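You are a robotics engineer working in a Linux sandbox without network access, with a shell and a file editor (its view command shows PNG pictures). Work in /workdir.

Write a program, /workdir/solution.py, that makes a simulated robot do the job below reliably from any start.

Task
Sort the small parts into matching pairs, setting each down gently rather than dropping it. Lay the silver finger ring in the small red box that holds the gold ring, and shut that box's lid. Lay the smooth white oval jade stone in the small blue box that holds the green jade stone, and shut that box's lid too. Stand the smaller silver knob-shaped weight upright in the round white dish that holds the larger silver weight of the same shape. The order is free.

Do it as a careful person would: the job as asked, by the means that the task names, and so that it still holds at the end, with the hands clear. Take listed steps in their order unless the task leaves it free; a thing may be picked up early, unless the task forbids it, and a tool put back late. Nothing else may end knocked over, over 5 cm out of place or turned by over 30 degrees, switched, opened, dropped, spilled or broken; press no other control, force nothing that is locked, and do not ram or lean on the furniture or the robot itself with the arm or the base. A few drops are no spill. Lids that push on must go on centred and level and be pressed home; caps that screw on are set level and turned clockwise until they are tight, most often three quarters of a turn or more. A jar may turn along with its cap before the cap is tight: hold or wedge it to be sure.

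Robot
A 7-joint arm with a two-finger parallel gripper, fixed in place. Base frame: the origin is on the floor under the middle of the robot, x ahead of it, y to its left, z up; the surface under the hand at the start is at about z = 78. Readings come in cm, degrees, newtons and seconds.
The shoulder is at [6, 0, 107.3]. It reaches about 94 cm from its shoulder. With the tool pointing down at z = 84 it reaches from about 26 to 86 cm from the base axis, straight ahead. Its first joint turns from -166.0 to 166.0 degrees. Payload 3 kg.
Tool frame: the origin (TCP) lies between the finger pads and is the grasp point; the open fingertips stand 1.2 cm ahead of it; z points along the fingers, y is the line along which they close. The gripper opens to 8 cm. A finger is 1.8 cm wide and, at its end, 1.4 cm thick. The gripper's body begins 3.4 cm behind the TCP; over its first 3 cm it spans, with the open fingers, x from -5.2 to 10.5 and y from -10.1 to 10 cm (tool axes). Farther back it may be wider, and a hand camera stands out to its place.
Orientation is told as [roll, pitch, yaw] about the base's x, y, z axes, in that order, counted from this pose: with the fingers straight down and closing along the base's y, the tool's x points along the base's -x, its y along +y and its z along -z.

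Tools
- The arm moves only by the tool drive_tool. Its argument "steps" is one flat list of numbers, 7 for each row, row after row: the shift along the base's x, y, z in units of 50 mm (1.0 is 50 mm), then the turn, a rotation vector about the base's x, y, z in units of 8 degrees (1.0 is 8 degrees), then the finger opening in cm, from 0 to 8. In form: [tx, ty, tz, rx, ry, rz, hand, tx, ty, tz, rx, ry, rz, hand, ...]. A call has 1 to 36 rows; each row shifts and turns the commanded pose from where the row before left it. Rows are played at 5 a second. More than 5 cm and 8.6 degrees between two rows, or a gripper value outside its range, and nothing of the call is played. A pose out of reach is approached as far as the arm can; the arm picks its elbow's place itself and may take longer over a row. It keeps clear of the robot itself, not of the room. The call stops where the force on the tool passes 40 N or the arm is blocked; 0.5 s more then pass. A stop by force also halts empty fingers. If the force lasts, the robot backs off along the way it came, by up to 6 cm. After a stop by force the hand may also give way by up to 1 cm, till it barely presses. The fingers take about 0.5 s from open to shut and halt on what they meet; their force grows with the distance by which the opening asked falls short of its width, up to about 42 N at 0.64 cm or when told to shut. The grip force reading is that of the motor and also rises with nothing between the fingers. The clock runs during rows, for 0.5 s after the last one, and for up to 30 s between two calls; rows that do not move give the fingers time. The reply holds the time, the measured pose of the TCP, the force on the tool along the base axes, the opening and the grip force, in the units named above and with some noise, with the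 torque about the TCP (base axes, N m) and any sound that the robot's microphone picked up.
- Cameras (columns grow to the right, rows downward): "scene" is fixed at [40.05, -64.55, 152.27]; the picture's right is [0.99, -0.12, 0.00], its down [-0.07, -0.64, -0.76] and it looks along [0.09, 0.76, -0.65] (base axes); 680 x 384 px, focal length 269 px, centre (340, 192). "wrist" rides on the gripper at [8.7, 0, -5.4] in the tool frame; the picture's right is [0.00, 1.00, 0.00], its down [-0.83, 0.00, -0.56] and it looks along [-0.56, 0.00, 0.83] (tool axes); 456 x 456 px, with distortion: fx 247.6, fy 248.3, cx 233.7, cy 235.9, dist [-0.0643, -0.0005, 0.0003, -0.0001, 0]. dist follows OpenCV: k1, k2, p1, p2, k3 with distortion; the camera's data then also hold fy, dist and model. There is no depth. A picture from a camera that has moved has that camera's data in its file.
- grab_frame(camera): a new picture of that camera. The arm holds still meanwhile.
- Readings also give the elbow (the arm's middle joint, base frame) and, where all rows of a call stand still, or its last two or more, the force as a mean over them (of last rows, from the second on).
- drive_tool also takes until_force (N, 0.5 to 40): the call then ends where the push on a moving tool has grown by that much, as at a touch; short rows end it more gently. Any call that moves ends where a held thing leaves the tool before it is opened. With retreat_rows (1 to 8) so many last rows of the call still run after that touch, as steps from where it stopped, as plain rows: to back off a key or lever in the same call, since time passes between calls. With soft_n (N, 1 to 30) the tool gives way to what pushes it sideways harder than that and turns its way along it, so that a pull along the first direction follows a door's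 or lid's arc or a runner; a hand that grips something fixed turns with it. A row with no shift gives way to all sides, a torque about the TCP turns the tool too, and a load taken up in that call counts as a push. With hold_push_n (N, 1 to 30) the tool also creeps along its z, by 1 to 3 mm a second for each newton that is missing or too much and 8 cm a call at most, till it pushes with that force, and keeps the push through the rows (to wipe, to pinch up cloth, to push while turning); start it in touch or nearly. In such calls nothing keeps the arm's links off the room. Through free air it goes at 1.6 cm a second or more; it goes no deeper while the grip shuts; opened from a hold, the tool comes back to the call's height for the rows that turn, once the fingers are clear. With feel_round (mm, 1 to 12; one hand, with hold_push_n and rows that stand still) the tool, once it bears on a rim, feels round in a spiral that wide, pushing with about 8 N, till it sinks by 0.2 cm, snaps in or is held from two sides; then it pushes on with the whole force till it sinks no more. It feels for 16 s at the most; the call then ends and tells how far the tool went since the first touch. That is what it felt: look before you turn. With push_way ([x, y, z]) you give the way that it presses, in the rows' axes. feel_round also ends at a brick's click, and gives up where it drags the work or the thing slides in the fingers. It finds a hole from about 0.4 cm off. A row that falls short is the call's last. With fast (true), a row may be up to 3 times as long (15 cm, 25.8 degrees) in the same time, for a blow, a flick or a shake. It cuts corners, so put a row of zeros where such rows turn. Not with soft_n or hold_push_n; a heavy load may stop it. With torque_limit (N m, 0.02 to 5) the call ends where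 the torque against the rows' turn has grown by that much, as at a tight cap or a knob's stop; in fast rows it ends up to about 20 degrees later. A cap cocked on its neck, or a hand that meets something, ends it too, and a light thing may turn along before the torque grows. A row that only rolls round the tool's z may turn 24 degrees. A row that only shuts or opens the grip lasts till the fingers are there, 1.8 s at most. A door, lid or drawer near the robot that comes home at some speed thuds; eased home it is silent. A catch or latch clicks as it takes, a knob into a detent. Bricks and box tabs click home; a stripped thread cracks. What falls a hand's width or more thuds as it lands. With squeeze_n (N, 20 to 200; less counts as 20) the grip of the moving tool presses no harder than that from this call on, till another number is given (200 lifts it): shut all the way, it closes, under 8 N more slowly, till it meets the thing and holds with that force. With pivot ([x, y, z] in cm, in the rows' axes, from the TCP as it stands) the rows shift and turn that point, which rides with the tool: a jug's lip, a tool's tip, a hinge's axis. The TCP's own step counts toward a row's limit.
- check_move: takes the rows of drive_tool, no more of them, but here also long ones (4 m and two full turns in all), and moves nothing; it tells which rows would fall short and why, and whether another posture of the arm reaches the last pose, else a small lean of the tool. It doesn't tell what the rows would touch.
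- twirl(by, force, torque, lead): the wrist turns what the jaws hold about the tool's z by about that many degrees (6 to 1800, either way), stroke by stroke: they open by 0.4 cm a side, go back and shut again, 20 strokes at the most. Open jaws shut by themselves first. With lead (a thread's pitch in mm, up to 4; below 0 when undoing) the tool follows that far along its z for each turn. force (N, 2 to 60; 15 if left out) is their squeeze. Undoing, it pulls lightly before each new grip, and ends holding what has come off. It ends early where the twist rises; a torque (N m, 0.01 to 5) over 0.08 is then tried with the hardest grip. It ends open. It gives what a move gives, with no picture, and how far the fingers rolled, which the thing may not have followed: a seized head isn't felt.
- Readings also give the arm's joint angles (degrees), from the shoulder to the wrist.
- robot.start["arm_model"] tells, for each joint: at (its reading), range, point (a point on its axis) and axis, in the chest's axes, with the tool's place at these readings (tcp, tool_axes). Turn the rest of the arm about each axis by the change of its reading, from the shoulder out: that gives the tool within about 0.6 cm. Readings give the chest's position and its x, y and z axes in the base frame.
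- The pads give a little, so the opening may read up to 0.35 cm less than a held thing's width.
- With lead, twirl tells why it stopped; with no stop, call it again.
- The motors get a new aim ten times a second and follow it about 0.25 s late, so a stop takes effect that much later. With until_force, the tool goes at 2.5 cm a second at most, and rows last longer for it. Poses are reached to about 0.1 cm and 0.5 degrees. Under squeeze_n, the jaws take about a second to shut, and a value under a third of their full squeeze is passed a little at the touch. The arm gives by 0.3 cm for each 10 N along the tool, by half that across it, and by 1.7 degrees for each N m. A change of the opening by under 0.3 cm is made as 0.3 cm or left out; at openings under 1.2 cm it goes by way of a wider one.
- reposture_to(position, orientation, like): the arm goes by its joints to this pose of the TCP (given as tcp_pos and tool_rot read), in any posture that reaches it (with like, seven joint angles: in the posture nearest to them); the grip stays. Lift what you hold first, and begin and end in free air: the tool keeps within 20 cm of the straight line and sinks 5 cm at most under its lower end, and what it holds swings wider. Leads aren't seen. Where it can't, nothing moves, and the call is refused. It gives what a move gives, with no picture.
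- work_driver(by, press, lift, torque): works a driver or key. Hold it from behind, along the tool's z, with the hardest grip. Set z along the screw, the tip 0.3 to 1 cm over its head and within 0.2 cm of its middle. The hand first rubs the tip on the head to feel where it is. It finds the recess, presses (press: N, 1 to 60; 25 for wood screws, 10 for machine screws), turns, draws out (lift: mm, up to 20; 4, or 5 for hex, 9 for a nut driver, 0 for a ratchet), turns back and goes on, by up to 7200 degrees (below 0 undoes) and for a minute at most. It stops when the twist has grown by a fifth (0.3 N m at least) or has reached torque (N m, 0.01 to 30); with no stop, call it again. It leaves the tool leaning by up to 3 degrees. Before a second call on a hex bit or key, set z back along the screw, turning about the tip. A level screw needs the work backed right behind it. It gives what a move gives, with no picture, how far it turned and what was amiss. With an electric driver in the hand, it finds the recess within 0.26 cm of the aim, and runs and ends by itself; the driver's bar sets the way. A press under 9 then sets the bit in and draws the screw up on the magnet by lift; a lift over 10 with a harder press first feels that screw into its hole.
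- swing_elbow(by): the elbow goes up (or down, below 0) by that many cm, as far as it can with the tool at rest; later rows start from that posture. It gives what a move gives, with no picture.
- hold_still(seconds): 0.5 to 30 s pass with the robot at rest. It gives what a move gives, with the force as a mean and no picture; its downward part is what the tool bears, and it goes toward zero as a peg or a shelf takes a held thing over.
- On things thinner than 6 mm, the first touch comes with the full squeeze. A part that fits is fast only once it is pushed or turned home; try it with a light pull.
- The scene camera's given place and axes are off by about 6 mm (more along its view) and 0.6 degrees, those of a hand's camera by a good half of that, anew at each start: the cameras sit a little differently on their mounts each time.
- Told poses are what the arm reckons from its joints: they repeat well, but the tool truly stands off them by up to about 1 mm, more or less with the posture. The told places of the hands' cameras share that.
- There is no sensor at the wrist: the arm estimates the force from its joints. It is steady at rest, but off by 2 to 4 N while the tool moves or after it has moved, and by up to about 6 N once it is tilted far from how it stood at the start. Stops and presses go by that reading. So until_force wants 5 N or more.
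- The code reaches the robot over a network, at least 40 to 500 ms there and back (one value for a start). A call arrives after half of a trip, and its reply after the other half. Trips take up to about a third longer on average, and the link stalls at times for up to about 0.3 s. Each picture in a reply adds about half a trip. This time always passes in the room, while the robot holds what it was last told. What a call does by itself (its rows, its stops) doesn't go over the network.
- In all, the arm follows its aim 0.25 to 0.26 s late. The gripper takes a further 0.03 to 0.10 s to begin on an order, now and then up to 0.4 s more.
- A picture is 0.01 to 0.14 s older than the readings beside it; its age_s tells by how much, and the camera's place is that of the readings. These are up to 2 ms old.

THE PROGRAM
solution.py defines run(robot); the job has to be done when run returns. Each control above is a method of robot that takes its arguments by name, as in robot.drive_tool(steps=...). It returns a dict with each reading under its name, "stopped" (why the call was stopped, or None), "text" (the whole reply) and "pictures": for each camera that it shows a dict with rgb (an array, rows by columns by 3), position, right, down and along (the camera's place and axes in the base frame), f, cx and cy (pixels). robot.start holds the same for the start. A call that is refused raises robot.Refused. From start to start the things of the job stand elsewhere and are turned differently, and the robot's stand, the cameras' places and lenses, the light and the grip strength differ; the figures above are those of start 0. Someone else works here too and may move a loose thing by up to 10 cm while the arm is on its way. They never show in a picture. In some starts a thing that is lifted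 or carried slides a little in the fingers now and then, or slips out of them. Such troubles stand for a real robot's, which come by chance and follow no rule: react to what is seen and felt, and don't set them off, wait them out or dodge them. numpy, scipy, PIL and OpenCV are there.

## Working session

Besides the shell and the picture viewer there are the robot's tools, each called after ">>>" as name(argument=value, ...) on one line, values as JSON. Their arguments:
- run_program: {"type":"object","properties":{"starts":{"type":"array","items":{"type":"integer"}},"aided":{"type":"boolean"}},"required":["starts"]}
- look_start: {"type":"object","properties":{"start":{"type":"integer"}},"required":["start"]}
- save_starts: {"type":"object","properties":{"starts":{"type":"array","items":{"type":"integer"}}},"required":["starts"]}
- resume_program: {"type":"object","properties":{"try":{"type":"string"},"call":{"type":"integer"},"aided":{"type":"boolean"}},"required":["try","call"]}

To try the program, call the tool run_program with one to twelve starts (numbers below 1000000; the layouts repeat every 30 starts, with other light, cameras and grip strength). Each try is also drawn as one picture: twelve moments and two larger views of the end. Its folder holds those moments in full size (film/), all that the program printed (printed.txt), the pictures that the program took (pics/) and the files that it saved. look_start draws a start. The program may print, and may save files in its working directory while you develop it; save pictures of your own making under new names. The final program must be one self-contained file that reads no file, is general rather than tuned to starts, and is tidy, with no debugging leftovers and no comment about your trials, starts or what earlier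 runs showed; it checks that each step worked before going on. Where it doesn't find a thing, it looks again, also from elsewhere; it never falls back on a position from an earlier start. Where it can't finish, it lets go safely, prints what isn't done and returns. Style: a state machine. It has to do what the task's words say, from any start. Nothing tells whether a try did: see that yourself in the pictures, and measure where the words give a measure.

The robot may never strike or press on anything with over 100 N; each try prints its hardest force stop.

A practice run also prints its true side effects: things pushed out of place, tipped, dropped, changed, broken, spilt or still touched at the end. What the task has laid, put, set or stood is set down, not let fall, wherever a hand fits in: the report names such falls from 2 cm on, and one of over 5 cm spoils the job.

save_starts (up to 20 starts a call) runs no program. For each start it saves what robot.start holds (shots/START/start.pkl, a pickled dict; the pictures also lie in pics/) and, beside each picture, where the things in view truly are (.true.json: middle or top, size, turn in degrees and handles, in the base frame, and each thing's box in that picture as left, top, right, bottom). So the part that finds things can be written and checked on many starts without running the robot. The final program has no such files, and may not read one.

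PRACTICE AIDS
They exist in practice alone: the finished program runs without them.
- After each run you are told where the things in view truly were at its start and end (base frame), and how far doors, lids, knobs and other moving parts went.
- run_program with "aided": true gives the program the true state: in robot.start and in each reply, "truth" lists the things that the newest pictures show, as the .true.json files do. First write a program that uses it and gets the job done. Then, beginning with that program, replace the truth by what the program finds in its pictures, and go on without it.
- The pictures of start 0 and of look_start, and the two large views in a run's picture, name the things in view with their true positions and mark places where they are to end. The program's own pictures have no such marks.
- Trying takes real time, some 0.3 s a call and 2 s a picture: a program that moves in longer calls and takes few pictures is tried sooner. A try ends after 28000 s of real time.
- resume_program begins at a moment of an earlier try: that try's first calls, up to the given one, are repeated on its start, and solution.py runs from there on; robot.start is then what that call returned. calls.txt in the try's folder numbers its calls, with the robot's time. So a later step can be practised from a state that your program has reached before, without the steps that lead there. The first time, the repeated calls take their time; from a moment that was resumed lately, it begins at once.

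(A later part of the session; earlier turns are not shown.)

```bash
cd /workdir && sed -n 1040,1560p solution.py
```

```text
        for angle, awkwardness in shape.grip_turns:
            poses = np.tile(tool_pose(part.pose, part.pose[3] + angle, lean), (len(offsets), 1))
            poses[:, :3] = placed(offsets, poses[0])
            repeats = sum(ramp(abs(skew(poses[0], miss)), 50, 0) for miss in misses if spacing(miss, poses[0]) < 2)
            costs = awkwardness + hold_cost + 6 * repeats + 3 * needs_squaring(part, poses[0]) + self.hand_cost(poses)
            width = 2 * np.abs(shape.surface @ heading(angle + 90)).max()
            for spare in (0.5, 0.7, 1.1, 1.8) if costs.min() < best.cost else ():
                total = costs + self.finger_cost(poses, width + spare)
                best = min(best, Plan(total.min(), poses[total.argmin()], round(width + spare, 1), width))
        return best

    def release(self, holder, load, lean, level):
        """The best pose for letting go of `load` in the holder; `level` asks that it stands on the floor."""
        best, width = Plan(np.inf, None), np.ptp(load[:, 1])
        part, hand = underside(load, lean, 0.25), finger_underside(lean, round(width + 0.45, 1))
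        resting = holder.pose[2] + FLOOR - part[:, 2].min()
        ticks = np.arange(-2.4, 2.41, 0.15)
        spots = placed(lattice(ticks, ticks, [0]), holder.pose)
        for angle in np.arange(0, 360, 7.5):
            poses = np.tile(tool_pose(raised(holder.pose, resting), holder.pose[3] + angle, lean), (len(spots), 1))
            poses[:, :2] = spots[:, :2] - (part.mean(0) @ turn("z", poses[0, 3]).T)[:2]
            if self.hand_cost(poses[::61] + [0, 0, 1.2, 0, 0]).min() >= best.cost:
                continue
            alone = self.fine.lowest(part, poses, poses[0, 3])
            fits = alone[:, 0] < resting + (0.05 if level else 1.0)
            if not fits.any():
                continue
            poses, alone = poses[fits], alone[fits]
            heights = np.maximum(alone, self.fine.lowest(hand, poses, poses[0, 3]))
            drops = heights - resting
            costs = np.append(np.cumsum(FINGER_COSTS[:0:-1])[::-1], 0) + 3 * drops + 2 * (alone[:, :1] - resting)
            costs[drops > (0.05 if level else 1.25)] = np.inf
            poses[:, 2] = heights[np.arange(len(poses)), costs.argmin(1)] + 0.15
            total = costs.min(1) + 0.05 * spacing(poses, holder.pose)
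            if total.min() < best.cost:
                poses, total = poses[total < best.cost], total[total < best.cost]
                total += self.hand_cost(poses)
                best = min(best, Plan(total.min(), poses[total.argmin()]))
        return best

    def park(self, load, lean, spots):
        """The best pose for setting `load` down on one of the spots, with room round it for the next grasp."""
        best, part = Plan(np.inf, None), underside(load, lean, 0.25)
        spots = spots[self.coarse.lowest(np.zeros((1, 3)), spots, 0)[:, -2] <= TABLE]
        crowding = (self.coarse.lowest(6 * heading(np.arange(0, 360, 30)), spots, 0) > TABLE + 1.5).sum(1)
        remoteness = 0.1 * np.abs(spacing(spots, SHOULDER) - 55) + 0.05 * spacing(spots, self.start)
        for yaw in np.arange(-300, 330, 15) if len(spots) else ():
            poses = np.tile([0, 0, TABLE - part[:, 2].min(), yaw, lean], (len(spots), 1))
            poses[:, :2] = spots[:, :2]
            total = self.hand_cost(poses) + crowding + remoteness
            best = min(best, Plan(total.min(), poses[total.argmin()]))
        return best

    def lid_push(self, box):
        """The best pose for the shut fingers to start pushing the box's lid from."""
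        best = Plan(np.inf, None)
        for angle, lean in itertools.product(range(0, 360, 15), (0, 10, 20, -10, -20)):
            path = lid_path(box, tool_pose(box.pose, box.pose[3] + angle, lean))
            facing = 1 - np.sin(np.radians(angle))
            cost = self.hand_cost(path[:1])[0] + self.finger_cost(path[:1], 0)[0] + strain(path).max() + 0.6 * facing
            best = min(best, Plan(cost + (self.hand_cost(path).max() > 1e9) * 5, path[0]))
        return best

    def vantage(self, point, used):
        """A pose for looking down on the point, with the camera away from the places `used` before."""
        best = Plan(np.inf, None)
        for yaw, lean, offset in itertools.product(range(0, 360, 15), (0, -15, 15), (3, 7, 12, 18)):
            camera = raised(point, CRUISE)[:3] - offset * heading(yaw)
            pose = tool_pose(raised(camera - tool_axes(yaw, lean) @ CAMERA_SEAT, CRUISE), yaw, lean)
            stale = sum(max(0, 9 - spacing(camera, other)) for other in used)
            best = min(best, Plan(self.hand_cost(pose[None])[0] + 0.15 * offset + stale, pose))
        return best

    def route(self, goal, holder=None):
        """The poses to go through from the start to the goal at cruising height, with a part if it is for a holder."""
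        start, best = self.start, (np.inf, None)
        middle = (start + goal) / 2
        outward, aside = heading(azimuth(middle)), heading(azimuth(SHOULDER + (goal - start)[:3]) + 90)
        spots = [start[:3], goal[:3]]
        spots += [end[:3] + shift * outward for end in (start, middle, goal) for shift in (8, -8, -18)]
        spots += [middle[:3] + shift * aside for shift in (-14, -7, 7, 14) if holder]
        routes = [[goal]] + [[np.append(spot, start[3:]), np.append(spot, goal[3:]), goal] for spot in spots]
        for stops in routes:
            ends = [start, *stops]
            poses = np.vstack([between(a, b, 3, 12) for a, b in zip(ends, ends[1:])])
            lowest = np.vstack([self.coarse.lowest(body_underside(5 * round(pose[4] / 5)), [pose], pose[3])
                                for pose in poses])
            tight = np.where(poses[:, 2:3] < lowest + BODY_HEADROOM, np.minimum(BODY_COSTS, 100), 0).sum(1)
            risk = self.scene.drop_risk(poses, holder).sum() if holder else 0
            cost = tight.max() + 0.2 * tight.sum() + min(strain(poses).max(), 40) + 0.05 * len(poses) + 0.5 * risk
            best = min(best, (cost, stops), key=lambda option: option[0])
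        if best[0] > 100:
            raise Setback("there is no free way")
        return best[1]


def lid_path(box, tool):
    """Poses, turned like `tool`, that lead the shut fingertips along the arc of the lid's back."""
    corners = block((-0.9, 0.9), (-1.4, 1.4), (1.2, 1.2), COARSE) @ tool_axes(tool[3] - box.pose[3], tool[4]).T
    leading = corners[np.argmin(corners[:, 1] + corners[:, 2])] * [0, 1, 1]
    arc = [turn("x", -angle) @ [0, -6.0, LID_TOP] + HINGE for angle in span(min(box.shape.tilt, 90), 4, 5)]
    behind = turn("x", -box.shape.tilt) @ [0, -8.6, 0.95] + HINGE
    start = [0, behind[1] + 0.9, arc[0][2]] if box.shape.tilt > 75 else arc[0] + UP
    positions = placed(np.array([start, *arc]) - leading, box.pose)
    return np.column_stack([positions, np.tile(tool[3:], (len(positions), 1))])


# ---------------------------------------------------------------- the job

MAX_SETBACKS = 8      # for each pairing
DETOUR = 30           # the cost of setting a part down on the way and taking it anew
PAD_GIVE = 0.3        # the opening reads this much less than a held stone's width
NEAR_BASE = 33        # the tool's distance from the shoulder while the bench is not yet known


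class Sorter:
    """The state machine. Each state is a method that returns the next state, or None at the end."""

    def __init__(self, robot):
        self.arm, self.scene = Arm(robot), Scene()
        self.surveys = 0
        self.job = None              # the pairing at hand
        self.lean = 0                # of the tool when it took the held part ...
        self.righting = 0            # ... and the change of it that would bring that part upright

    def run(self):
        state = self.survey
        while state:
            try:
                state = state()
            except (Setback, ValueError, LookupError, cv2.error) as setback:
                print(f"{state.__name__}: {setback}")
                state = self.after_setback(state)

    def after_setback(self, state):
        if state == self.finish:
            return None
        if self.job is None:
            return self.survey if self.surveys < 2 else self.choose if state == self.survey else self.finish
        self.job.setbacks += 1
        return self.recover if self.job.setbacks < MAX_SETBACKS + 3 else self.finish

    # ------------------------------------------------------------ states

    def survey(self):
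        """Finds the bench, then looks it over from its edge and from above."""
        arm, scene = self.arm, self.scene
        bearing, views = min(azimuth(arm.pose), POST - 18), []
        self.surveys += 1
        arm.rise(CRUISE + 6)
        arm.move(np.array([*raised(SHOULDER, arm.pose[2]) + NEAR_BASE * heading(bearing), *arm.pose[3:]]))
        for offset in (-35, 0, 35):
            self.swing_to(np.clip(bearing, -65, 65) + offset)
            views.append(arm.look())
        scene.edge = bench_edge(views)
        self.swing_to(azimuth(self.edge_stations(-22)[0]))
        front = self.look_from(self.edge_stations(-22))
        calibrate(views + front, arm.mount)
        if not all([scene.find(holder, front) for holder in scene.holders]):
            front = self.look_from(self.edge_stations(-66)[::-1])
            for holder in scene.holders:
                scene.find(holder, front)
        scene.note_fixtures(front)
        above = self.look_from_above(23, 0)
        calibrate(views + front + above, arm.mount)
        scene.note_bare_spots(front + above)
        self.take_stock(front + above)
        return self.choose

    def choose(self):
        """Takes up the pairing that is easiest now; shutting a lid often clears the way for another."""
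        jobs = [job for job in self.scene.pairings if not job.done and job.setbacks < MAX_SETBACKS]
        if not jobs:
            return self.finish
        self.job = min(jobs, key=lambda job: (not job.inside, self.difficulty(job) + 4 * job.setbacks))
        if self.job.holder.pose is None or (self.job.part.pose is None and not self.job.inside):
            return self.seek
        return self.shut if self.job.inside else self.pick

    def seek(self):
        """Searches widely round the place where the part was lost, or else the bench from other places each time."""
        job, planner = self.job, self.planner()
        if job.lost_at is None:
            views = self.look_from_above(*((16, 35), (28, -35), (10, 0))[job.setbacks % 3])
        else:
            spots, job.lost_at = job.lost_at[:3] + 13 * heading(np.arange(0, 360, 45)), None
            views = [self.look_at(spot, []) for spot in spots if planner.vantage(spot, []).cost < 20]
        self.take_stock(views)
        for thing in (job.holder, job.part):
            if thing.pose is None:
                raise Setback(f"the {thing.name} is not to be seen")
        return self.choose

    def pick(self):
        arm, job, part = self.arm, self.job, self.job.part
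        plan = self.approach(part, lambda: self.plan_pick(job))
        if not self.straddle(part, plan.pose):
            job.misses.append(plan.pose)
            raise Setback(f"the fingers met something beside the {part.name}")
        if needs_squaring(part, plan.pose) and job.nudges < 3:
            return self.square_up
        arm.grip(0)
        if not part.shape.slimmest < arm.width < plan.width + 0.2:
            arm.grip(plan.opening)
            job.misses.append(plan.pose)
            raise Setback(f"the jaws did not close on the {part.name} alone")
        job.inside, job.fell, job.lost_at = False, False, None
        self.lean, self.righting = round(plan.pose[4]), righting(part, plan.pose)
        arm.load, part.pose = held_points(part, arm.pose, arm.width), None
        arm.rise(CRUISE)
        self.check_load()
        return self.place

    def square_up(self):
        """Turns the stone into line with the jaws by closing them to just its width."""
        arm, part = self.arm, self.job.part
        self.job.nudges += 1
        arm.grip(np.ptp(part.shape.surface[:, 1]) - PAD_GIVE / 2)
        arm.grip(arm.width + 0.7)
        part.pose[3] = arm.pose[3]
        return self.pick

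    def place(self):
        arm, job = self.arm, self.job
        if job.part.shape.tilt or self.plan_place(job, arm.load, self.lean).pose is None:
            return self.park
        plan = self.approach(job.holder, lambda: self.plan_place(job, arm.load, self.lean))
        touched = arm.feel(plan.pose - [0, 0, 0 if job.has_lid else 0.7, 0, 0], pace=0.25)
        self.check_load()
        if touched and arm.pose[2] > plan.pose[2] + 1.0:
            raise Setback(f"the {job.part.name} met something above the {job.holder.name}")
        self.let_go()
        return self.verify

    def verify(self):
        """Looks into the holder for the part, and round it if it is not there; one that fell in is laid anew."""
        job, used = self.job, []
        for _ in range(3):
            view = self.look_at(job.holder.pose, used)
            if self.locate(job.holder, view) and self.holds_part(view):
                job.inside = not job.part.shape.tilt
                anew = job.inside and job.fell and self.plan_pick(job).cost < DETOUR
                return self.pick if anew else self.choose
        if job.lost_at is None:
            job.lost_at = job.holder.pose
        raise Setback(f"the {job.part.name} is not in the {job.holder.name}")

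    def shut(self):
        """Pushes the lid over from behind and presses it until the catch clicks."""
        arm, box = self.arm, self.job.holder
        self.job.part.pose = self.job.mate.pose = None
        plan = self.approach(box, lambda: self.planner().lid_push(box))
        path, clicks = lid_path(box, plan.pose), arm.clicks
        if arm.feel(path[0], pace=0.5):
            raise Setback(f"the fingers met something behind the {box.name}")
        arm.feel(*path[1:], force=10, pace=0.5)
        for force in (14, 22, 30):
            if arm.clicks == clicks and spacing(arm.pose, path[-1]) < 1:
                arm.feel(raised(path[-1], path[-1][2] - 2), force=force, pace=0.1)
        latched = arm.clicks > clicks
        arm.rise(CRUISE)
        arm.grip(8)
        self.locate(box, self.look_at(box.pose, []), box.shapes)
        if box.shape.tilt > 0 or not latched:
            raise Setback(f"the lid of the {box.name} is not home")
        self.job.shut = True
        return self.choose

    def recover(self):
        """Gets clear after a setback and works out what has become of the part."""
        arm, job, part = self.arm, self.job, self.job.part
        slipped = arm.load is not None and arm.width < part.shape.slimmest
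        place = arm.pose if slipped else part.pose
        if slipped:
            arm.load, job.fell = None, place[2] > TABLE + 5
        arm.rise(CRUISE)
        if arm.load is not None:
            return self.place if job.setbacks % 2 and job.holder.pose is not None else self.park
        if job.inside or place is None or self.look_around(part, place, 3):
            return self.choose
        job.lost_at = place
        return self.choose if job.holder.pose is None or spacing(place, job.holder.pose) > NEAR else self.verify

    def park(self):
        """Sets the held part down where it is easy to take anew; a fallen weight is stood up on the way."""
        arm, part = self.arm, self.job.part
        plan = self.plan_park(arm.load, self.lean, self.righting)
        self.hover(part, plan)
        if arm.feel(raised(plan.pose, plan.pose[2] + 2), force=8, pace=0.5):
            self.scene.bare = self.scene.bare[spacing(self.scene.bare, plan.pose) > 5]
            raise Setback("the hand met something above the bench")
        arm.feel(raised(plan.pose, plan.pose[2] - 0.7), pace=0.25)
        self.let_go()
        self.job.setbacks += 1
        self.look_around(part, plan.pose)
        return self.choose

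    def finish(self):
        for job in self.scene.pairings:
            if not job.inside:
                print(f"Not done: the {job.part.name} is not in the {job.holder.name}.")
            if job.has_lid and not job.shut:
                print(f"Not done: the {job.holder.name} is not shut.")
        if self.arm.load is not None:
            self.arm.feel(raised(self.arm.pose, TABLE))
            self.let_go()
        self.arm.rise(CRUISE + 4)

    # ------------------------------------------------------------ looking

    def station(self, along, depth, yaw, lean):
        edge = self.scene.edge
        return tool_pose(placed([along, depth, 21], edge), edge[3] + 90 + yaw, lean)

    def swing_to(self, bearing):
        """Goes round the robot's own base, where the room is sure to be free."""
        for yaw in span(azimuth(self.arm.pose), bearing, 36)[1:]:
            self.arm.reposture(tool_pose(raised(SHOULDER, TABLE + 34) + NEAR_BASE * heading(yaw), yaw, 5))

    def edge_stations(self, first):
        """A row of places over the bench's front edge, where nothing stands."""
        depth = max(0, NEAR_BASE - spacing(self.scene.edge, SHOULDER))
        stations = [self.station(along, depth, 0, 10) for along in np.arange(first, 70.0)]
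        return [pose for pose in stations if abs(azimuth(pose)) < POST and posture(pose)[0][0] < 66][::11]

    def look_from(self, stations):
        views = []
        for pose in stations:
            with contextlib.suppress(Setback):
                self.arm.reposture(pose)
                views.append(self.arm.look())
        return views

    def look_from_above(self, depth, yaw):
        """Pictures from a row of places over the stretch of bench that the holders stand on."""
        known = [self.scene.on_bench(holder.pose)[0] for holder in self.scene.holders if holder.pose is not None]
        if not known:
            raise Setback("neither the boxes nor the dish are to be seen")
        self.arm.grip(8)
        views, planner = [], self.planner()
        for index, along in enumerate(span(max(known) + 4, min(known), 11)):
            options = [self.station(along, depth - back, yaw + 25 * (-1) ** index, -15) for back in (0, 5, 10, 15)]
            options = [pose for pose in options if planner.hand_cost(pose[None])[0] < 2]
            if options:
                self.travel(options[0])
                views.append(self.arm.look())
        return views

    def take_stock(self, views):
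        """Searches the pictures for whatever is still missing, and takes a close look at each likely part."""
        scene = self.scene

        def shows_mate(job):
            showing = [] if job.holder.pose is None else nearest_views(job.holder.shape, views, job.holder.pose)
            return any(scene.find_inside(job.mate, job.holder, view) for view in showing)

        for job in scene.pairings:
            if (job.holder.pose is None or not (job.inside or shows_mate(job))) and scene.find(job.holder, views):
                shows_mate(job)
        for part in [job.part for job in scene.pairings if not job.inside and job.part.pose is None]:
            tried = []
            for merit, pose, _ in scene.sightings(part, views, part.looks()):
                if merit < 0.35 or len(tried) == 4 or part.pose is not None:
                    break
                if all(spacing(pose, other) > 5 for other in tried) and self.planner().vantage(pose, []).cost < 20:
                    tried.append(pose)
                    with contextlib.suppress(Setback):
                        self.look_around(part, pose, 3 if merit > 0.8 else 2)

    def look_at(self, point, used):
        plan = self.planner().vantage(point[:3], used)
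        if plan.pose is None:
            raise Setback("there is no place to look from")
        if self.arm.load is None:
            self.arm.rise(CRUISE)
            self.arm.grip(8)
        self.travel(plan.pose)
        view = self.arm.look()
        used.append(view.origin)
        return view

    def look_around(self, thing, point, most=4):
        """Searches for the thing near the point, from two or more sides; True if it is found."""
        thing.pose, used = None, []
        views = [self.look_at(point, used)]
        while thing.pose is None and len(views) < most:
            views.append(self.look_at(point, used))
            any_way = thing in self.scene.parts or len(views) == most
            self.scene.find(thing, views, point, thing.looks() if any_way else None)
        return thing.pose is not None

    def find_mate(self, view):
        """Finds the holder's first occupant, from other sides too if the picture does not show it."""
        job, used = self.job, [view.origin]
        while not self.scene.find_inside(job.mate, job.holder, view) and len(used) < 3:
            view = self.look_at(job.holder.pose, used)

    def holds_part(self, view):
        """Whether the picture shows the part in its holder; the two weights look alike, so both must show."""
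        job, scene = self.job, self.scene
        paired = scene.find_inside(job.mate, job.holder, view)
        if job.has_lid:
            return scene.find_inside(job.part, job.holder, view)
        return paired and scene.find_inside(job.part, job.holder, view.without([job.mate]))

    def locate(self, thing, view, shapes=None):
        """Updates the thing's pose; False if the arm had to go and look for it."""
        if self.scene.refit(thing, [view], shapes):
            return True
        if not self.look_around(thing, thing.pose):
            raise Setback(f"the {thing.name} is gone")
        return False

    # ------------------------------------------------------------ planning and moving

    def planner(self):
        return Planner(self.scene, self.arm.pose)

    def difficulty(self, job):
        if job.inside or job.holder.pose is None or job.part.pose is None:
            return 0 if job.inside else 1000
        return min(self.plan_pick(job).cost, 500) + (0 if job.has_lid else 12)

    def plan_pick(self, job):
        """The grasp that is best together with the set-down that follows from it."""
        planner, part, best, easiest = self.planner(), job.part, Plan(np.inf, None), np.inf
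        for grasp in sorted(planner.grasp(part, lean, grip, job.misses) for lean in LEANS for grip in part.shape.grips):
            if grasp.pose is not None and (part.shape.tilt or easiest > DETOUR or grasp.cost + easiest - 1 < best.cost):
                load, lean = held_points(part, grasp.pose), round(grasp.pose[4])
                after = np.inf if part.shape.tilt else self.plan_place(job, load, lean, planner).cost
                if after == np.inf:
                    after = self.plan_park(load, lean, righting(part, grasp.pose), planner).cost
                easiest = min(easiest, after)
                best = min(best, replace(grasp, cost=grasp.cost + after))
        return best

    def plan_park(self, load, lean, to_upright, planner=None):
        """A weight that is let go of up to 20 degrees short of upright settles on its foot."""
        planner, plans = planner or self.planner(), []
        for share, cost in ((0, DETOUR), (7 / 9, 2), (5 / 6, 0))[:3 if to_upright else 1]:
            plans.append(planner.park(load, round(lean + share * to_upright), self.scene.bare))
            plans[-1].cost += cost
        return min(plans)

    def plan_place(self, job, load, lean, planner=None):
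        """A flat part may be let go of a little tilted; the weight keeps the lean it was taken with."""
        planner = planner or self.planner()
        plans = []
        for other in {lean, 5 * round(lean / 10), 5} if job.has_lid else {lean, lean + int(np.sign(lean)) * 5}:
            plans.append(planner.release(job.holder, load, other, level=not job.has_lid))
            plans[-1].cost += 0.1 * abs(other - lean)
        return min(plans)

    def travel(self, goal):
        if self.arm.pose[2] < CRUISE - 0.5:
            self.arm.rise(CRUISE)
        self.arm.cruise(*self.planner().route(goal, None if self.arm.load is None else self.job.holder))

    def hover(self, thing, plan):
        if plan.pose is None:
            raise Setback(f"there is no room for the hand at the {thing.name}")
        self.travel(raised(plan.pose, CRUISE))

    def approach(self, thing, make_plan):
        """Brings the tool to just above the planned pose, making sure on the way that the thing has not moved."""
        arm, doubted = self.arm, None
        for _ in range(6):
            self.hover(thing, make_plan())
            view = arm.look()
            if not self.locate(thing, view):
                continue
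            if arm.load is not None:
                self.find_mate(view)
            elif thing is self.job.part:
                self.scene.note_surroundings(thing, view)
            plan = make_plan()
            self.hover(thing, plan)
            if arm.load is None:
                arm.grip(plan.opening)
            if arm.feel(raised(plan.pose, min(plan.pose[2] + CLOSE_LOOK, CRUISE)), force=8, pace=0.5):
                raise Setback(f"the hand met something above the {thing.name}")
            found_again = doubted is not None and spacing(doubted, thing.pose) < 0.4
            if found_again or self.scene.still_there(thing, arm.look()):
                return plan
            doubted = thing.pose
        raise Setback(f"the {thing.name} does not hold still")

    def straddle(self, part, goal):
        """Lowers the open fingers round the part; False if something is in their way."""
        arm = self.arm
        if part.shape.grips[0][1] > 0:
            return not (arm.feel(goal) and arm.feel(goal))          # the joints' friction can pass for a touch
        arm.move(raised(goal, goal[2] + 1.8), pace=1.0)
        arm.feel(raised(goal, goal[2] - 0.8), pace=0.15)        # a flat part: feel for the ground beside it
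        ground = arm.pose[2] - tip_depth(goal[4])
        if ground > max(part.pose[2], TABLE + FLOOR) + 0.35:
            return False
        part.pose[2] = min(ground, TABLE + FLOOR)
        arm.move(raised(goal, arm.pose[2] + TIP_GAP))
        return True

    def check_load(self):
        if self.arm.width < self.job.part.shape.slimmest:
            raise Setback(f"the {self.job.part.name} has slipped out")

    def let_go(self):
        self.arm.grip(self.arm.width + 0.7)
        self.arm.load = None
        self.arm.rise(CRUISE)


def held_points(part, tool, opening=0.0):
    """The part's points in the tool frame; an oval stone turns toward the jaws' line as far as their opening tells."""
    options = [(placed(part.shape.surface, part.pose - [0, 0, 0, turned]) - tool[:3]) @ tool_axes(*tool[3:])
               for turned in span(0, settling(part, tool), 4)]
    points = min(options, key=lambda points: abs(np.ptp(points[:, 1]) - PAD_GIVE - opening))
    return points - [0, (points[:, 1].min() + points[:, 1].max()) / 2, 0]


def run(robot):
    Sorter(robot).run()
```

>>> run_program(starts=[2010,2041,2072,2103,2134,2165,2196,2227,2258,2289], aided=false)

```text
start 2010: the program ran to its end; ended at 495 s after 218 calls; force stops 0; side effects: none; picture: runs/038_start2010/film.png
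truly, at the start (base frame, cm): ring middle [35.4, 52.1, 78.4], turned -166.0 degrees; stone box middle [20.8, 65.8, 79.3], turned 60.0 degrees; red box lid middle [16.2, 68.5, 84.5], turned to 105.0 degrees (shut 0.0, open 105.0); stone box middle [47.0, 59.0, 79.3], turned 0.0 degrees; blue box lid middle [47.0, 64.3, 84.5], turned to 105.0 degrees (shut 0.0, open 105.0); test weight middle [57.8, 61.2, 79.6], turned -152.0 degrees; gel dish top [65.0, 59.0, 78.4], turned 0.0 degrees; jade stone middle [46.0, 59.0, 78.9], turned 0.0 degrees; test weight middle [63.5, 59.0, 80.4], turned 0.0 degrees; desiccant dish middle [65.0, 59.0, 80.0], turned 0.0 degrees; turquoise stone middle [48.0, 76.2, 78.8], turned 101.0 degrees; reference mirror middle [55.0, 75.0, 79.0], turned 0.0 degrees
truly, at the end (base frame, cm): stone box middle [20.9, 65.9, 79.3], turned 60.0 degrees; red box lid middle [21.3, 65.7, 81.4], turned to -0.0 degrees (shut 0.0, open 105.0); stone box middle [47.1, 59.1, 79.3], turned 0.0 degrees; blue box lid middle [47.1, 58.6, 81.4], turned to -0.0 degrees (shut 0.0, open 105.0); test weight middle [65.5, 60.5, 80.0], turned -100.0 degrees; gel dish top [65.0, 59.2, 78.4], turned 2.0 degrees; turquoise stone middle [48.0, 76.2, 78.8], turned 101.0 degrees; ruby stone middle [41.4, 75.6, 79.0], turned 54.0 degrees; reference mirror middle [55.0, 75.0, 79.0], turned 0.0 degrees; amethyst stone middle [36.5, 76.0, 79.1], turned 7.0 degrees; test weight middle [63.5, 59.2, 80.4], turned 2.0 degrees; sorting tray middle [39.0, 78.5, 78.6], turned 0.0 degrees; sapphire stone middle [47.5, 81.3, 78.9], turned -71.0 degrees; quartz stone middle [42.4, 80.7, 79.0], turned -118.0 degrees; diamond tester power button middle [63.0, 75.5, 80.1], slid to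 -0.0 (shut 0.0, open 0.2); desiccant dish middle [65.0, 59.2, 80.0], turned 2.0 degrees
truly, parts that move: red box lid turns from 0 (shut) to 105 (open) degrees: 105 at the start, -0 to 105 on the way, -0 at the end; blue box lid turns from 0 (shut) to 105 (open) degrees: 105 at the start, -0 to 105 on the way, -0 at the end; focus knob turns from -90 (shut) to 180 (open) degrees: -0.8 at the start, -0.8 to -0.8 on the way, -0.8 at the end; zoom knob turns from 0 (shut) to 180 (open) degrees: 0 at the start, 0 to 0 on the way, 0 at the end; microscope head slides from -6 (shut) to 12 (open) mm: -0 at the start, -0 to -0 on the way, -0 at the end; microscope lamp switch turns from -12 (shut) to 12 (open) degrees: -12 at the start, -12 to -12 on the way, -12 at the end; cabinet plus button slides from 0 (shut) to 2 (open) mm: -0 at the start, -0 to -0 on the way, -0 at the end; cabinet minus button slides from 0 (shut) to 2 (open) mm: -0 at the start, -0 to -0 on the way, -0 at the end
pick: the jaws did not close on the white jade alone

start 2041: the program ran to its end; ended at 500 s after 180 calls; force stops 0; side effects: none; picture: runs/038_start2041/film.png
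truly, at the start (base frame, cm): ring middle [37.1, 44.2, 78.4], turned 150.0 degrees; stone box middle [2.0, 52.6, 79.3], turned -139.0 degrees; red box lid middle [5.5, 48.6, 84.5], turned to 105.0 degrees (shut 0.0, open 105.0); jade stone middle [20.4, 76.3, 78.9], turned 148.0 degrees; stone box middle [37.0, 54.0, 79.3], turned 0.0 degrees; blue box lid middle [37.0, 59.3, 84.5], turned to 105.0 degrees (shut 0.0, open 105.0); test weight middle [27.9, 42.5, 79.6], turned -53.0 degrees; gel dish top [55.0, 54.0, 78.4], turned 0.0 degrees; ring middle [2.8, 53.6, 78.8], turned -139.0 degrees; microscope lamp switch middle [-12.8, 59.4, 81.5], turned to -12.0 degrees (shut -12.0, open 12.0); gem microscope middle [-18.7, 75.5, 91.1], turned 0.0 degrees; test ticket middle [12.0, 73.5, 78.0], turned 3.0 degrees
truly, at the end (base frame, cm): stone box middle [2.0, 52.7, 79.3], turned -139.0 degrees; red box lid middle [1.7, 53.1, 81.4], turned to -0.0 degrees (shut 0.0, open 105.0); blue box lid middle [37.1, 53.6, 81.4], turned to -0.0 degrees (shut 0.0, open 105.0); test weight middle [55.9, 55.0, 80.0], turned -56.0 degrees; gel dish top [55.0, 54.0, 78.4], turned 0.0 degrees; turquoise stone middle [38.0, 71.2, 78.8], turned 101.0 degrees; ruby stone middle [31.4, 70.6, 79.0], turned 54.0 degrees; reference mirror middle [45.0, 70.0, 79.0], turned 0.0 degrees; amethyst stone middle [26.5, 70.9, 79.1], turned 7.0 degrees; test weight middle [53.5, 54.0, 80.4], turned 0.0 degrees; sorting tray middle [29.0, 73.5, 78.6], turned 0.0 degrees; quartz stone middle [32.4, 75.7, 79.0], turned -118.0 degrees; sapphire stone middle [37.5, 76.3, 78.9], turned -71.0 degrees; diamond tester power button middle [53.0, 70.5, 80.1], slid to -0.0 (shut 0.0, open 0.2); desiccant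 dish middle [55.0, 54.0, 80.0], turned 0.0 degrees; citrine stone middle [25.7, 75.8, 79.0], turned -165.0 degrees
truly, parts that move: red box lid turns from 0 (shut) to 105 (open) degrees: 105 at the start, -0 to 105 on the way, -0 at the end; blue box lid turns from 0 (shut) to 105 (open) degrees: 105 at the start, -0 to 105 on the way, -0 at the end; microscope lamp switch turns from -12 (shut) to 12 (open) degrees: -12 at the start, -12 to -12 on the way, -12 at the end; focus knob turns from -90 (shut) to 180 (open) degrees: -0.8 at the start, -0.8 to -0.8 on the way, -0.8 at the end; microscope head slides from -6 (shut) to 12 (open) mm: -0 at the start, -0 to -0 on the way, -0 at the end; diamond tester power button slides from 0 (shut) to 2 (open) mm: -0 at the start, -0 to -0 on the way, -0 at the end; tare button slides from 0 (shut) to 2 (open) mm: -0 at the start, -0 to -0 on the way, -0 at the end

start 2072: the program ran to its end; ended at 414 s after 166 calls; force stops 0; side effects: none; picture: runs/038_start2072/film.png
truly, at the start (base frame, cm): ring middle [12.1, 36.6, 78.4], turned -103.0 degrees; stone box middle [29.1, 56.0, 79.3], turned 159.0 degrees; red box lid middle [27.2, 51.0, 84.5], turned to 105.0 degrees (shut 0.0, open 105.0); jade stone middle [25.4, 71.3, 78.9], turned 148.0 degrees; stone box middle [42.0, 49.0, 79.3], turned 0.0 degrees; blue box lid middle [42.0, 54.3, 84.5], turned to 105.0 degrees (shut 0.0, open 105.0); test weight middle [27.0, 43.0, 79.6], turned -90.0 degrees; gel dish top [60.0, 49.0, 78.4], turned 0.0 degrees; zoom knob middle [-9.9, 60.9, 111.9], turned to 0.0 degrees (shut 0.0, open 180.0); focus knob middle [-14.8, 58.5, 97.7], turned to -0.8 degrees (shut -90.0, open 180.0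); microscope lamp switch middle [-7.8, 54.4, 81.5], turned to -12.0 degrees (shut -12.0, open 12.0); microscope head middle [-16.1, 65.2, 112.2], slid to -0.0 (shut -0.6, open 1.2); gem microscope middle [-13.7, 70.5, 91.1], turned 0.0 degrees; ring middle [30.3, 55.8, 78.8], turned 159.0 degrees; test ticket middle [17.0, 68.5, 78.0], turned 3.0 degrees; amethyst stone middle [31.5, 65.9, 79.1], turned 7.0 degrees
truly, at the end (base frame, cm): stone box middle [29.2, 56.1, 79.3], turned 158.0 degrees; red box lid middle [29.4, 56.5, 81.4], turned to -0.0 degrees (shut 0.0, open 105.0); stone box middle [42.1, 49.1, 79.3], turned 0.0 degrees; blue box lid middle [42.1, 48.6, 81.4], turned to -0.0 degrees (shut 0.0, open 105.0); test weight middle [61.4, 48.8, 80.0], turned -158.0 degrees; gel dish top [60.0, 49.0, 78.4], turned 0.0 degrees; test weight middle [58.5, 49.0, 80.4], turned 0.0 degrees; desiccant dish middle [60.0, 49.0, 80.0], turned 0.0 degrees; diamond tester power button middle [58.0, 65.5, 80.1], slid to -0.0 (shut 0.0, open 0.2); reference mirror middle [50.0, 65.0, 79.0], turned 0.0 degrees; diamond tester middle [63.1, 65.5, 79.0], turned 0.0 degrees; turquoise stone middle [43.0, 66.2, 78.8], turned 101.0 degrees; loupe middle [58.1, 72.3, 78.8], turned 12.0 degrees; ruby stone middle [36.4, 65.6, 79.0], turned 54.0 degrees; sapphire stone middle [42.5, 71.3, 78.9], turned -71.0 degrees; quartz stone middle [37.4, 70.7, 79.0], turned -118.0 degrees
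truly, parts that move: red box lid turns from 0 (shut) to 105 (open) degrees: 105 at the start, -0 to 105 on the way, -0 at the end; blue box lid turns from 0 (shut) to 105 (open) degrees: 105 at the start, -0 to 105 on the way, -0 at the end; zoom knob turns from 0 (shut) to 180 (open) degrees: 0 at the start, 0 to 0 on the way, 0 at the end; focus knob turns from -90 (shut) to 180 (open) degrees: -0.8 at the start, -0.8 to -0.8 on the way, -0.8 at the end; microscope lamp switch turns from -12 (shut) to 12 (open) degrees: -12 at the start, -12 to -12 on the way, -12 at the end; microscope head slides from -6 (shut) to 12 (open) mm: -0 at the start, -0 to -0 on the way, -0 at the end; cabinet plus button slides from 0 (shut) to 2 (open) mm: -0 at the start, -0 to -0 on the way, -0 at the end; diamond tester power button slides from 0 (shut) to 2 (open) mm: -0 at the start, -0 to -0 on the way, -0 at the end

start 2103: the simulator could not run this start; take another

start 2134: the program ran to its end; ended at 722 s after 267 calls; force stops 0; side effects: none; picture: runs/038_start2134/film.png
truly, at the start (base frame, cm): ring middle [49.3, 53.3, 78.4], turned -63.0 degrees; stone box middle [8.6, 50.8, 79.3], turned -27.0 degrees; red box lid middle [11.1, 55.5, 84.5], turned to 105.0 degrees (shut 0.0, open 105.0); jade stone middle [25.4, 81.3, 78.9], turned 148.0 degrees; stone box middle [42.0, 59.0, 79.3], turned 0.0 degrees; blue box lid middle [42.0, 64.3, 84.5], turned to 105.0 degrees (shut 0.0, open 105.0); test weight middle [33.2, 67.5, 79.6], turned 154.0 degrees; gel dish top [60.0, 59.0, 78.4], turned 0.0 degrees; ring middle [7.4, 51.2, 78.8], turned -27.0 degrees; focus knob middle [-14.8, 68.5, 97.7], turned to -0.8 degrees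 (shut -90.0, open 180.0); microscope lamp switch middle [-7.8, 64.4, 81.5], turned to -12.0 degrees (shut -12.0, open 12.0); microscope head middle [-16.1, 75.2, 112.2], slid to -0.0 (shut -0.6, open 1.2); gem microscope middle [-13.7, 80.5, 91.1], turned 0.0 degrees
truly, at the end (base frame, cm): stone box middle [8.6, 51.0, 79.3], turned -28.0 degrees; red box lid middle [8.4, 50.5, 81.4], turned to -0.0 degrees (shut 0.0, open 105.0); jade stone middle [24.8, 81.9, 78.9], turned 129.0 degrees; stone box middle [42.0, 59.0, 79.3], turned 0.0 degrees; blue box lid middle [42.0, 64.3, 84.5], turned to 105.0 degrees (shut 0.0, open 105.0); gel dish top [60.0, 59.0, 78.4], turned 0.0 degrees; citrine stone middle [30.6, 80.8, 79.0], turned -165.0 degrees; amethyst stone middle [31.4, 75.9, 79.1], turned 7.0 degrees; sorting tray middle [33.9, 78.5, 78.6], turned 0.0 degrees; test ticket middle [17.0, 78.5, 78.0], turned 3.0 degrees; ruby stone middle [36.3, 75.6, 79.0], turned 54.0 degrees; quartz stone middle [37.3, 80.7, 79.0], turned -118.0 degrees; sapphire stone middle [42.4, 81.3, 78.9], turned -71.0 degrees; crumpled tissue middle [41.7, 89.1, 78.8]; tare button middle [42.5, 96.5, 82.4], slid to -0.0 (shut 0.0, open 0.2); reference mirror middle [50.0, 75.0, 79.0], turned 0.0 degrees
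truly, parts that move: red box lid turns from 0 (shut) to 105 (open) degrees: 105 at the start, -0 to 105 on the way, -0 at the end; blue box lid turns from 0 (shut) to 105 (open) degrees: 105 at the start, 105 to 105 on the way, 105 at the end; focus knob turns from -90 (shut) to 180 (open) degrees: -0.8 at the start, -0.8 to -0.8 on the way, -0.8 at the end; microscope lamp switch turns from -12 (shut) to 12 (open) degrees: -12 at the start, -12 to -12 on the way, -12 at the end; microscope head slides from -6 (shut) to 12 (open) mm: -0 at the start, -0 to -0 on the way, -0 at the end; cabinet plus button slides from 0 (shut) to 2 (open) mm: -0 at the start, -0 to -0 on the way, -0 at the end; cabinet minus button slides from 0 (shut) to 2 (open) mm: -0 at the start, -0 to -0 on the way, -0 at the end; cabinet drying button slides from 0 (shut) to 2 (open) mm: -0 at the start, -0 to -0 on the way, -0 at the end
pick: the jaws did not close on the silver ring alone
pick: the jaws did not close on the white jade alone
pick: there is no room for the hand at the white jade
pick: there is no room for the hand at the white jade
pick: there is no room for the hand at the white jade
pick: there is no room for the hand at the white jade
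pick: there is no room for the hand at the white jade
pick: there is no room for the hand at the white jade
pick: there is no room for the hand at the white jade
Not done: the white jade is not in the blue box.
Not done: the blue box is not shut.

start 2165: the program ran to its end; ended at 639 s after 234 calls; force stops 0; side effects: none; picture: runs/038_start2165/film.png
truly, at the start (base frame, cm): ring middle [10.7, 42.1, 78.4], turned 138.0 degrees; stone box middle [16.3, 56.8, 79.3], turned 157.0 degrees; red box lid middle [14.2, 51.9, 84.5], turned to 105.0 degrees (shut 0.0, open 105.0); jade stone middle [25.4, 76.3, 78.9], turned 148.0 degrees; stone box middle [42.0, 54.0, 79.3], turned 0.0 degrees; blue box lid middle [42.0, 59.3, 84.5], turned to 105.0 degrees (shut 0.0, open 105.0); test weight middle [68.2, 55.5, 79.6], turned -40.0 degrees; gel dish top [60.0, 54.0, 78.4], turned 0.0 degrees; zoom knob middle [-9.9, 65.9, 111.9], turned to 0.0 degrees (shut 0.0, open 180.0); ring middle [17.5, 56.5, 78.8], turned 157.0 degrees; focus knob middle [-14.8, 63.5, 97.7], turned to -0.8 degrees (shut -90.0, open 180.0); microscope lamp switch middle [-7.8, 59.4, 81.5], turned to -12.0 degrees (shut -12.0, open 12.0); microscope head middle [-16.1, 70.2, 112.2], slid to -0.0 (shut -0.6, open 1.2); test ticket middle [17.0, 73.5, 78.0], turned 3.0 degrees; gem microscope middle [-13.7, 75.5, 91.1], turned 0.0 degrees; amethyst stone middle [31.5, 70.9, 79.1], turned 7.0 degrees
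truly, at the end (base frame, cm): stone box middle [16.3, 56.9, 79.3], turned 157.0 degrees; red box lid middle [16.5, 57.3, 81.4], turned to -0.0 degrees (shut 0.0, open 105.0); blue box lid middle [42.1, 53.7, 81.4], turned to -0.0 degrees (shut 0.0, open 105.0); test weight middle [61.3, 53.7, 80.0], turned -96.0 degrees; gel dish top [60.0, 54.0, 78.4], turned 0.0 degrees; turquoise stone middle [43.0, 71.1, 78.8], turned 101.0 degrees; ruby stone middle [36.4, 70.6, 79.0], turned 54.0 degrees; reference mirror middle [50.0, 70.0, 79.0], turned 0.0 degrees; amethyst stone middle [31.5, 70.9, 79.1], turned 7.0 degrees; test weight middle [58.5, 54.0, 80.4], turned 0.0 degrees; sorting tray middle [34.0, 73.5, 78.6], turned 0.0 degrees; quartz stone middle [37.4, 75.7, 79.0], turned -118.0 degrees; sapphire stone middle [42.5, 76.3, 78.9], turned -71.0 degrees; diamond tester power button middle [58.0, 70.5, 80.1], slid to -0.0 (shut 0.0, open 0.2); desiccant dish middle [60.0, 54.0, 80.0], turned 0.0 degrees; citrine stone middle [30.7, 75.8, 79.0], turned -165.0 degrees
truly, parts that move: red box lid turns from 0 (shut) to 105 (open) degrees: 105 at the start, -0 to 105 on the way, -0 at the end; blue box lid turns from 0 (shut) to 105 (open) degrees: 105 at the start, -0 to 105 on the way, -0 at the end; zoom knob turns from 0 (shut) to 180 (open) degrees: 0 at the start, 0 to 0 on the way, 0 at the end; focus knob turns from -90 (shut) to 180 (open) degrees: -0.8 at the start, -0.8 to -0.8 on the way, -0.8 at the end; microscope lamp switch turns from -12 (shut) to 12 (open) degrees: -12 at the start, -12 to -12 on the way, -12 at the end; microscope head slides from -6 (shut) to 12 (open) mm: -0 at the start, -0 to -0 on the way, -0 at the end; cabinet plus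 button slides from 0 (shut) to 2 (open) mm: -0 at the start, -0 to -0 on the way, -0 at the end; cabinet minus button slides from 0 (shut) to 2 (open) mm: -0 at the start, -0 to -0 on the way, -0 at the end
pick: the white jade has slipped out
pick: the white jade has slipped out

start 2196: the program did not end by itself; ended at 137 s after 61 calls; force stops 0; side effects: none; picture: runs/038_start2196/film.png
truly, at the start (base frame, cm): ring middle [23.4, 43.2, 78.4], turned 33.0 degrees; stone box middle [22.2, 50.9, 79.3], turned -69.0 degrees; red box lid middle [27.1, 52.8, 84.5], turned to 105.0 degrees (shut 0.0, open 105.0); jade stone middle [30.4, 71.3, 78.9], turned 148.0 degrees; stone box middle [47.0, 49.0, 79.3], turned 0.0 degrees; blue box lid middle [47.0, 54.3, 84.5], turned to 105.0 degrees (shut 0.0, open 105.0); test weight middle [60.9, 60.8, 79.6], turned -73.0 degrees; gel dish top [65.0, 49.0, 78.4], turned 0.0 degrees; jade stone middle [46.0, 49.0, 78.9], turned 0.0 degrees
truly, at the end (base frame, cm): ring middle [23.4, 43.2, 78.4], turned 33.0 degrees; stone box middle [22.2, 50.9, 79.3], turned -69.0 degrees; red box lid middle [27.1, 52.8, 84.5], turned to 105.0 degrees (shut 0.0, open 105.0); jade stone middle [30.4, 71.3, 78.9], turned 148.0 degrees; gel dish top [65.0, 49.0, 78.4], turned 0.0 degrees; quartz stone middle [42.4, 70.7, 79.0], turned -118.0 degrees; ruby stone middle [41.4, 65.6, 79.0], turned 54.0 degrees; sorting tray middle [39.0, 68.5, 78.6], turned 0.0 degrees; citrine stone middle [35.7, 70.8, 79.0], turned -165.0 degrees; amethyst stone middle [36.5, 65.9, 79.1], turned 7.0 degrees; sapphire stone middle [47.5, 71.3, 78.9], turned -71.0 degrees; turquoise stone middle [48.0, 66.2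, 78.8], turned 101.0 degrees; crumpled tissue middle [46.7, 79.1, 78.8]; tare button middle [47.5, 86.5, 82.4], slid to -0.0 (shut 0.0, open 0.2); reference mirror middle [55.0, 65.0, 79.0], turned 0.0 degrees; jade bangle middle [58.0, 80.2, 78.6], turned 0.0 degrees
truly, parts that move: red box lid turns from 0 (shut) to 105 (open) degrees: 105 at the start, 105 to 105 on the way, 105 at the end; blue box lid turns from 0 (shut) to 105 (open) degrees: 105 at the start, 105 to 105 on the way, 105 at the end; zoom knob turns from 0 (shut) to 180 (open) degrees: 0 at the start, 0 to 0 on the way, 0 at the end; focus knob turns from -90 (shut) to 180 (open) degrees: -0.8 at the start, -0.8 to -0.8 on the way, -0.8 at the end; microscope head slides from -6 (shut) to 12 (open) mm: -0 at the start, -0 to -0 on the way, -0 at the end; microscope lamp switch turns from -12 (shut) to 12 (open) degrees: -12 at the start, -12 to -12 on the way, -12 at the end; cabinet plus button slides from 0 (shut) to 2 (open) mm: -0 at the start, -0 to -0 on the way, -0 at the end; cabinet minus button slides from 0 (shut) to 2 (open) mm: -0 at the start, -0 to -0 on the way, -0 at the end

start 2227: the program ran to its end; ended at 434 s after 172 calls; force stops 0; side effects: none; picture: runs/038_start2227/film.png
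truly, at the start (base frame, cm): ring middle [17.8, 50.0, 78.4], turned 95.0 degrees; stone box middle [13.9, 62.3, 79.3], turned 8.0 degrees; red box lid middle [13.1, 67.6, 84.5], turned to 105.0 degrees (shut 0.0, open 105.0); jade stone middle [25.4, 76.3, 78.9], turned 148.0 degrees; stone box middle [42.0, 54.0, 79.3], turned 0.0 degrees; blue box lid middle [42.0, 59.3, 84.5], turned to 105.0 degrees (shut 0.0, open 105.0); test weight middle [55.8, 43.8, 79.6], turned -153.0 degrees; gel dish top [60.0, 54.0, 78.4], turned 0.0 degrees; zoom knob middle [-9.9, 65.9, 111.9], turned to 0.0 degrees (shut 0.0, open 180.0); focus knob middle [-14.8, 63.5, 97.7], turned to -0.8 degrees (shut -90.0, open 180.0); microscope lamp switch middle [-7.8, 59.4, 81.5], turned to -12.0 degrees (shut -12.0, open 12.0); ring middle [12.7, 61.9, 78.8], turned 8.0 degrees; microscope head middle [-16.1, 70.2, 112.2], slid to -0.0 (shut -0.6, open 1.2); gem microscope middle [-13.7, 75.5, 91.1], turned 0.0 degrees; test ticket middle [17.0, 73.5, 78.0], turned 3.0 degrees
truly, at the end (base frame, cm): stone box middle [13.8, 62.3, 79.3], turned 9.0 degrees; red box lid middle [13.9, 61.8, 81.4], turned to -0.0 degrees (shut 0.0, open 105.0); blue box lid middle [42.1, 53.7, 81.4], turned to -0.0 degrees (shut 0.0, open 105.0); test weight middle [61.2, 53.9, 80.0], turned -94.0 degrees; gel dish top [60.0, 54.0, 78.4], turned 0.0 degrees; turquoise stone middle [43.0, 71.2, 78.8], turned 101.0 degrees; ruby stone middle [36.4, 70.6, 79.0], turned 54.0 degrees; reference mirror middle [50.0, 70.0, 79.0], turned 0.0 degrees; amethyst stone middle [31.5, 71.0, 79.1], turned 7.0 degrees; test weight middle [58.5, 54.0, 80.4], turned 0.0 degrees; sorting tray middle [34.0, 73.5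, 78.6], turned 0.0 degrees; quartz stone middle [37.4, 75.7, 79.0], turned -118.0 degrees; sapphire stone middle [42.5, 76.3, 78.9], turned -71.0 degrees; diamond tester power button middle [58.0, 70.5, 80.1], slid to -0.0 (shut 0.0, open 0.2); desiccant dish middle [60.0, 54.0, 80.0], turned 0.0 degrees; citrine stone middle [30.7, 75.8, 79.0], turned -165.0 degrees
truly, parts that move: red box lid turns from 0 (shut) to 105 (open) degrees: 105 at the start, -0 to 105 on the way, -0 at the end; blue box lid turns from 0 (shut) to 105 (open) degrees: 105 at the start, -0 to 105 on the way, -0 at the end; zoom knob turns from 0 (shut) to 180 (open) degrees: 0 at the start, 0 to 0 on the way, 0 at the end; focus knob turns from -90 (shut) to 180 (open) degrees: -0.8 at the start, -0.8 to -0.8 on the way, -0.8 at the end; microscope lamp switch turns from -12 (shut) to 12 (open) degrees: -12 at the start, -12 to -12 on the way, -12 at the end; microscope head slides from -6 (shut) to 12 (open) mm: -0 at the start, -0 to -0 on the way, -0 at the end; cabinet plus button slides from 0 (shut) to 2 (open) mm: -0 at the start, -0 to -0 on the way, -0 at the end; cabinet minus button slides from 0 (shut) to 2 (open) mm: -0 at the start, -0 to -0 on the way, -0 at the end

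start 2258: the program ran to its end; ended at 457 s after 183 calls; force stops 0; side effects: none; picture: runs/038_start2258/film.png
truly, at the start (base frame, cm): ring middle [17.8, 63.1, 78.4], turned 115.0 degrees; stone box middle [12.8, 48.9, 79.3], turned 124.0 degrees; red box lid middle [8.4, 45.9, 84.5], turned to 105.0 degrees (shut 0.0, open 105.0); jade stone middle [25.4, 81.3, 78.9], turned 148.0 degrees; stone box middle [42.0, 59.0, 79.3], turned 0.0 degrees; blue box lid middle [42.0, 64.3, 84.5], turned to 105.0 degrees (shut 0.0, open 105.0); test weight middle [34.8, 59.4, 79.6], turned -72.0 degrees; gel dish top [60.0, 59.0, 78.4], turned 0.0 degrees; jade stone middle [41.0, 59.0, 78.9], turned 0.0 degrees; test weight middle [58.5, 59.0, 80.4], turned 0.0 degrees; desiccant dish middle [60.0, 59.0, 80.0], turned 0.0 degrees
truly, at the end (base frame, cm): red box lid middle [13.2, 49.2, 81.4], turned to -0.0 degrees (shut 0.0, open 105.0); stone box middle [42.1, 59.1, 79.3], turned 0.0 degrees; blue box lid middle [42.1, 58.6, 81.4], turned to -0.0 degrees (shut 0.0, open 105.0); test weight middle [61.2, 58.7, 80.0], turned -108.0 degrees; gel dish top [60.0, 59.0, 78.4], turned 0.0 degrees; test weight middle [58.5, 59.0, 80.4], turned 0.0 degrees; desiccant dish middle [60.0, 59.0, 80.0], turned 0.0 degrees; diamond tester middle [63.1, 75.5, 79.0], turned 0.0 degrees; reference mirror middle [50.0, 75.0, 79.0], turned 0.0 degrees; rubber stamp middle [77.5, 76.0, 81.9], turned -17.0 degrees; loupe middle [58.1, 82.3, 78.8], turned 12.0 degrees; turquoise stone middle [43.0, 76.2, 78.8], turned 101.0 degrees; jade bangle middle [62.5, 88.0, 78.6], turned 0.0 degrees; sapphire stone middle [42.5, 81.3, 78.9], turned -71.0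 degrees; ruby stone middle [36.4, 75.6, 79.0], turned 54.0 degrees; ink pad middle [90.0, 76.8, 78.8], turned -90.0 degrees
truly, parts that move: red box lid turns from 0 (shut) to 105 (open) degrees: 105 at the start, -0 to 105 on the way, -0 at the end; blue box lid turns from 0 (shut) to 105 (open) degrees: 105 at the start, -0 to 105 on the way, -0 at the end; focus knob turns from -90 (shut) to 180 (open) degrees: -0.8 at the start, -0.8 to -0.8 on the way, -0.8 at the end; microscope lamp switch turns from -12 (shut) to 12 (open) degrees: -12 at the start, -12 to -12 on the way, -12 at the end; cabinet plus button slides from 0 (shut) to 2 (open) mm: -0 at the start, -0 to -0 on the way, -0 at the end; cabinet minus button slides from 0 (shut) to 2 (open) mm: -0 at the start, -0 to -0 on the way, -0 at the end; cabinet drying button slides from 0 (shut) to 2 (open) mm: -0 at the start, -0 to -0 on the way, -0 at the end; diamond tester power button slides from 0 (shut) to 2 (open) mm: -0 at the start, -0 to -0 on the way, -0 at the end

start 2289: the program ran to its end; ended at 424 s after 174 calls; force stops 0; side effects: none; picture: runs/038_start2289/film.png
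truly, at the start (base frame, cm): ring middle [38.6, 54.8, 78.4], turned 57.0 degrees; stone box middle [20.3, 55.7, 79.3], turned -179.0 degrees; red box lid middle [20.4, 50.4, 84.5], turned to 105.0 degrees (shut 0.0, open 105.0); jade stone middle [30.4, 76.3, 78.9], turned 148.0 degrees; stone box middle [47.0, 54.0, 79.3], turned 0.0 degrees; blue box lid middle [47.0, 59.3, 84.5], turned to 105.0 degrees (shut 0.0, open 105.0); test weight middle [60.1, 62.5, 79.6], turned 157.0 degrees; gel dish top [65.0, 54.0, 78.4], turned 0.0 degrees; jade stone middle [46.0, 54.0, 78.9], turned 0.0 degrees; ring middle [21.5, 55.9, 78.8], turned -179.0 degrees; test weight middle [63.5, 54.0, 80.4], turned 0.0 degrees
truly, at the end (base frame, cm): stone box middle [20.3, 55.9, 79.3], turned -180.0 degrees; red box lid middle [20.3, 56.4, 81.4], turned to -0.0 degrees (shut 0.0, open 105.0); stone box middle [47.1, 54.1, 79.3], turned 0.0 degrees; blue box lid middle [47.1, 53.6, 81.4], turned to -0.0 degrees (shut 0.0, open 105.0); test weight middle [66.1, 54.4, 80.0], turned 102.0 degrees; gel dish top [65.0, 54.0, 78.4], turned 0.0 degrees; test weight middle [63.5, 54.0, 80.4], turned 0.0 degrees; desiccant dish middle [65.0, 54.0, 80.0], turned 0.0 degrees; diamond tester power button middle [63.0, 70.5, 80.1], slid to -0.0 (shut 0.0, open 0.2); diamond tester middle [68.1, 70.5, 79.0], turned 0.0 degrees; reference mirror middle [55.0, 70.0, 79.0], turned 0.0 degrees; turquoise stone middle [48.0, 71.2, 78.8], turned 101.0 degrees; sapphire stone middle [47.5, 76.3, 78.9], turned -71.0 degrees; ruby stone middle [41.4, 70.6, 79.0], turned 54.0 degrees; quartz stone middle [42.4, 75.7, 79.0], turned -118.0 degrees; sorting tray middle [39.0, 73.5, 78.6], turned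 0.0 degrees
truly, parts that move: red box lid turns from 0 (shut) to 105 (open) degrees: 105 at the start, -0 to 105 on the way, -0 at the end; blue box lid turns from 0 (shut) to 105 (open) degrees: 105 at the start, -0 to 105 on the way, -0 at the end; zoom knob turns from 0 (shut) to 180 (open) degrees: 0 at the start, 0 to 0 on the way, 0 at the end; focus knob turns from -90 (shut) to 180 (open) degrees: -0.8 at the start, -0.8 to -0.8 on the way, -0.8 at the end; microscope lamp switch turns from -12 (shut) to 12 (open) degrees: -12 at the start, -12 to -12 on the way, -12 at the end; microscope head slides from -6 (shut) to 12 (open) mm: -0 at the start, -0 to -0 on the way, -0 at the end; cabinet plus button slides from 0 (shut) to 2 (open) mm: -0 at the start, -0 to -0 on the way, -0 at the end; cabinet minus button slides from 0 (shut) to 2 (open) mm: -0 at the start, -0 to -0 on the way, -0 at the end
```

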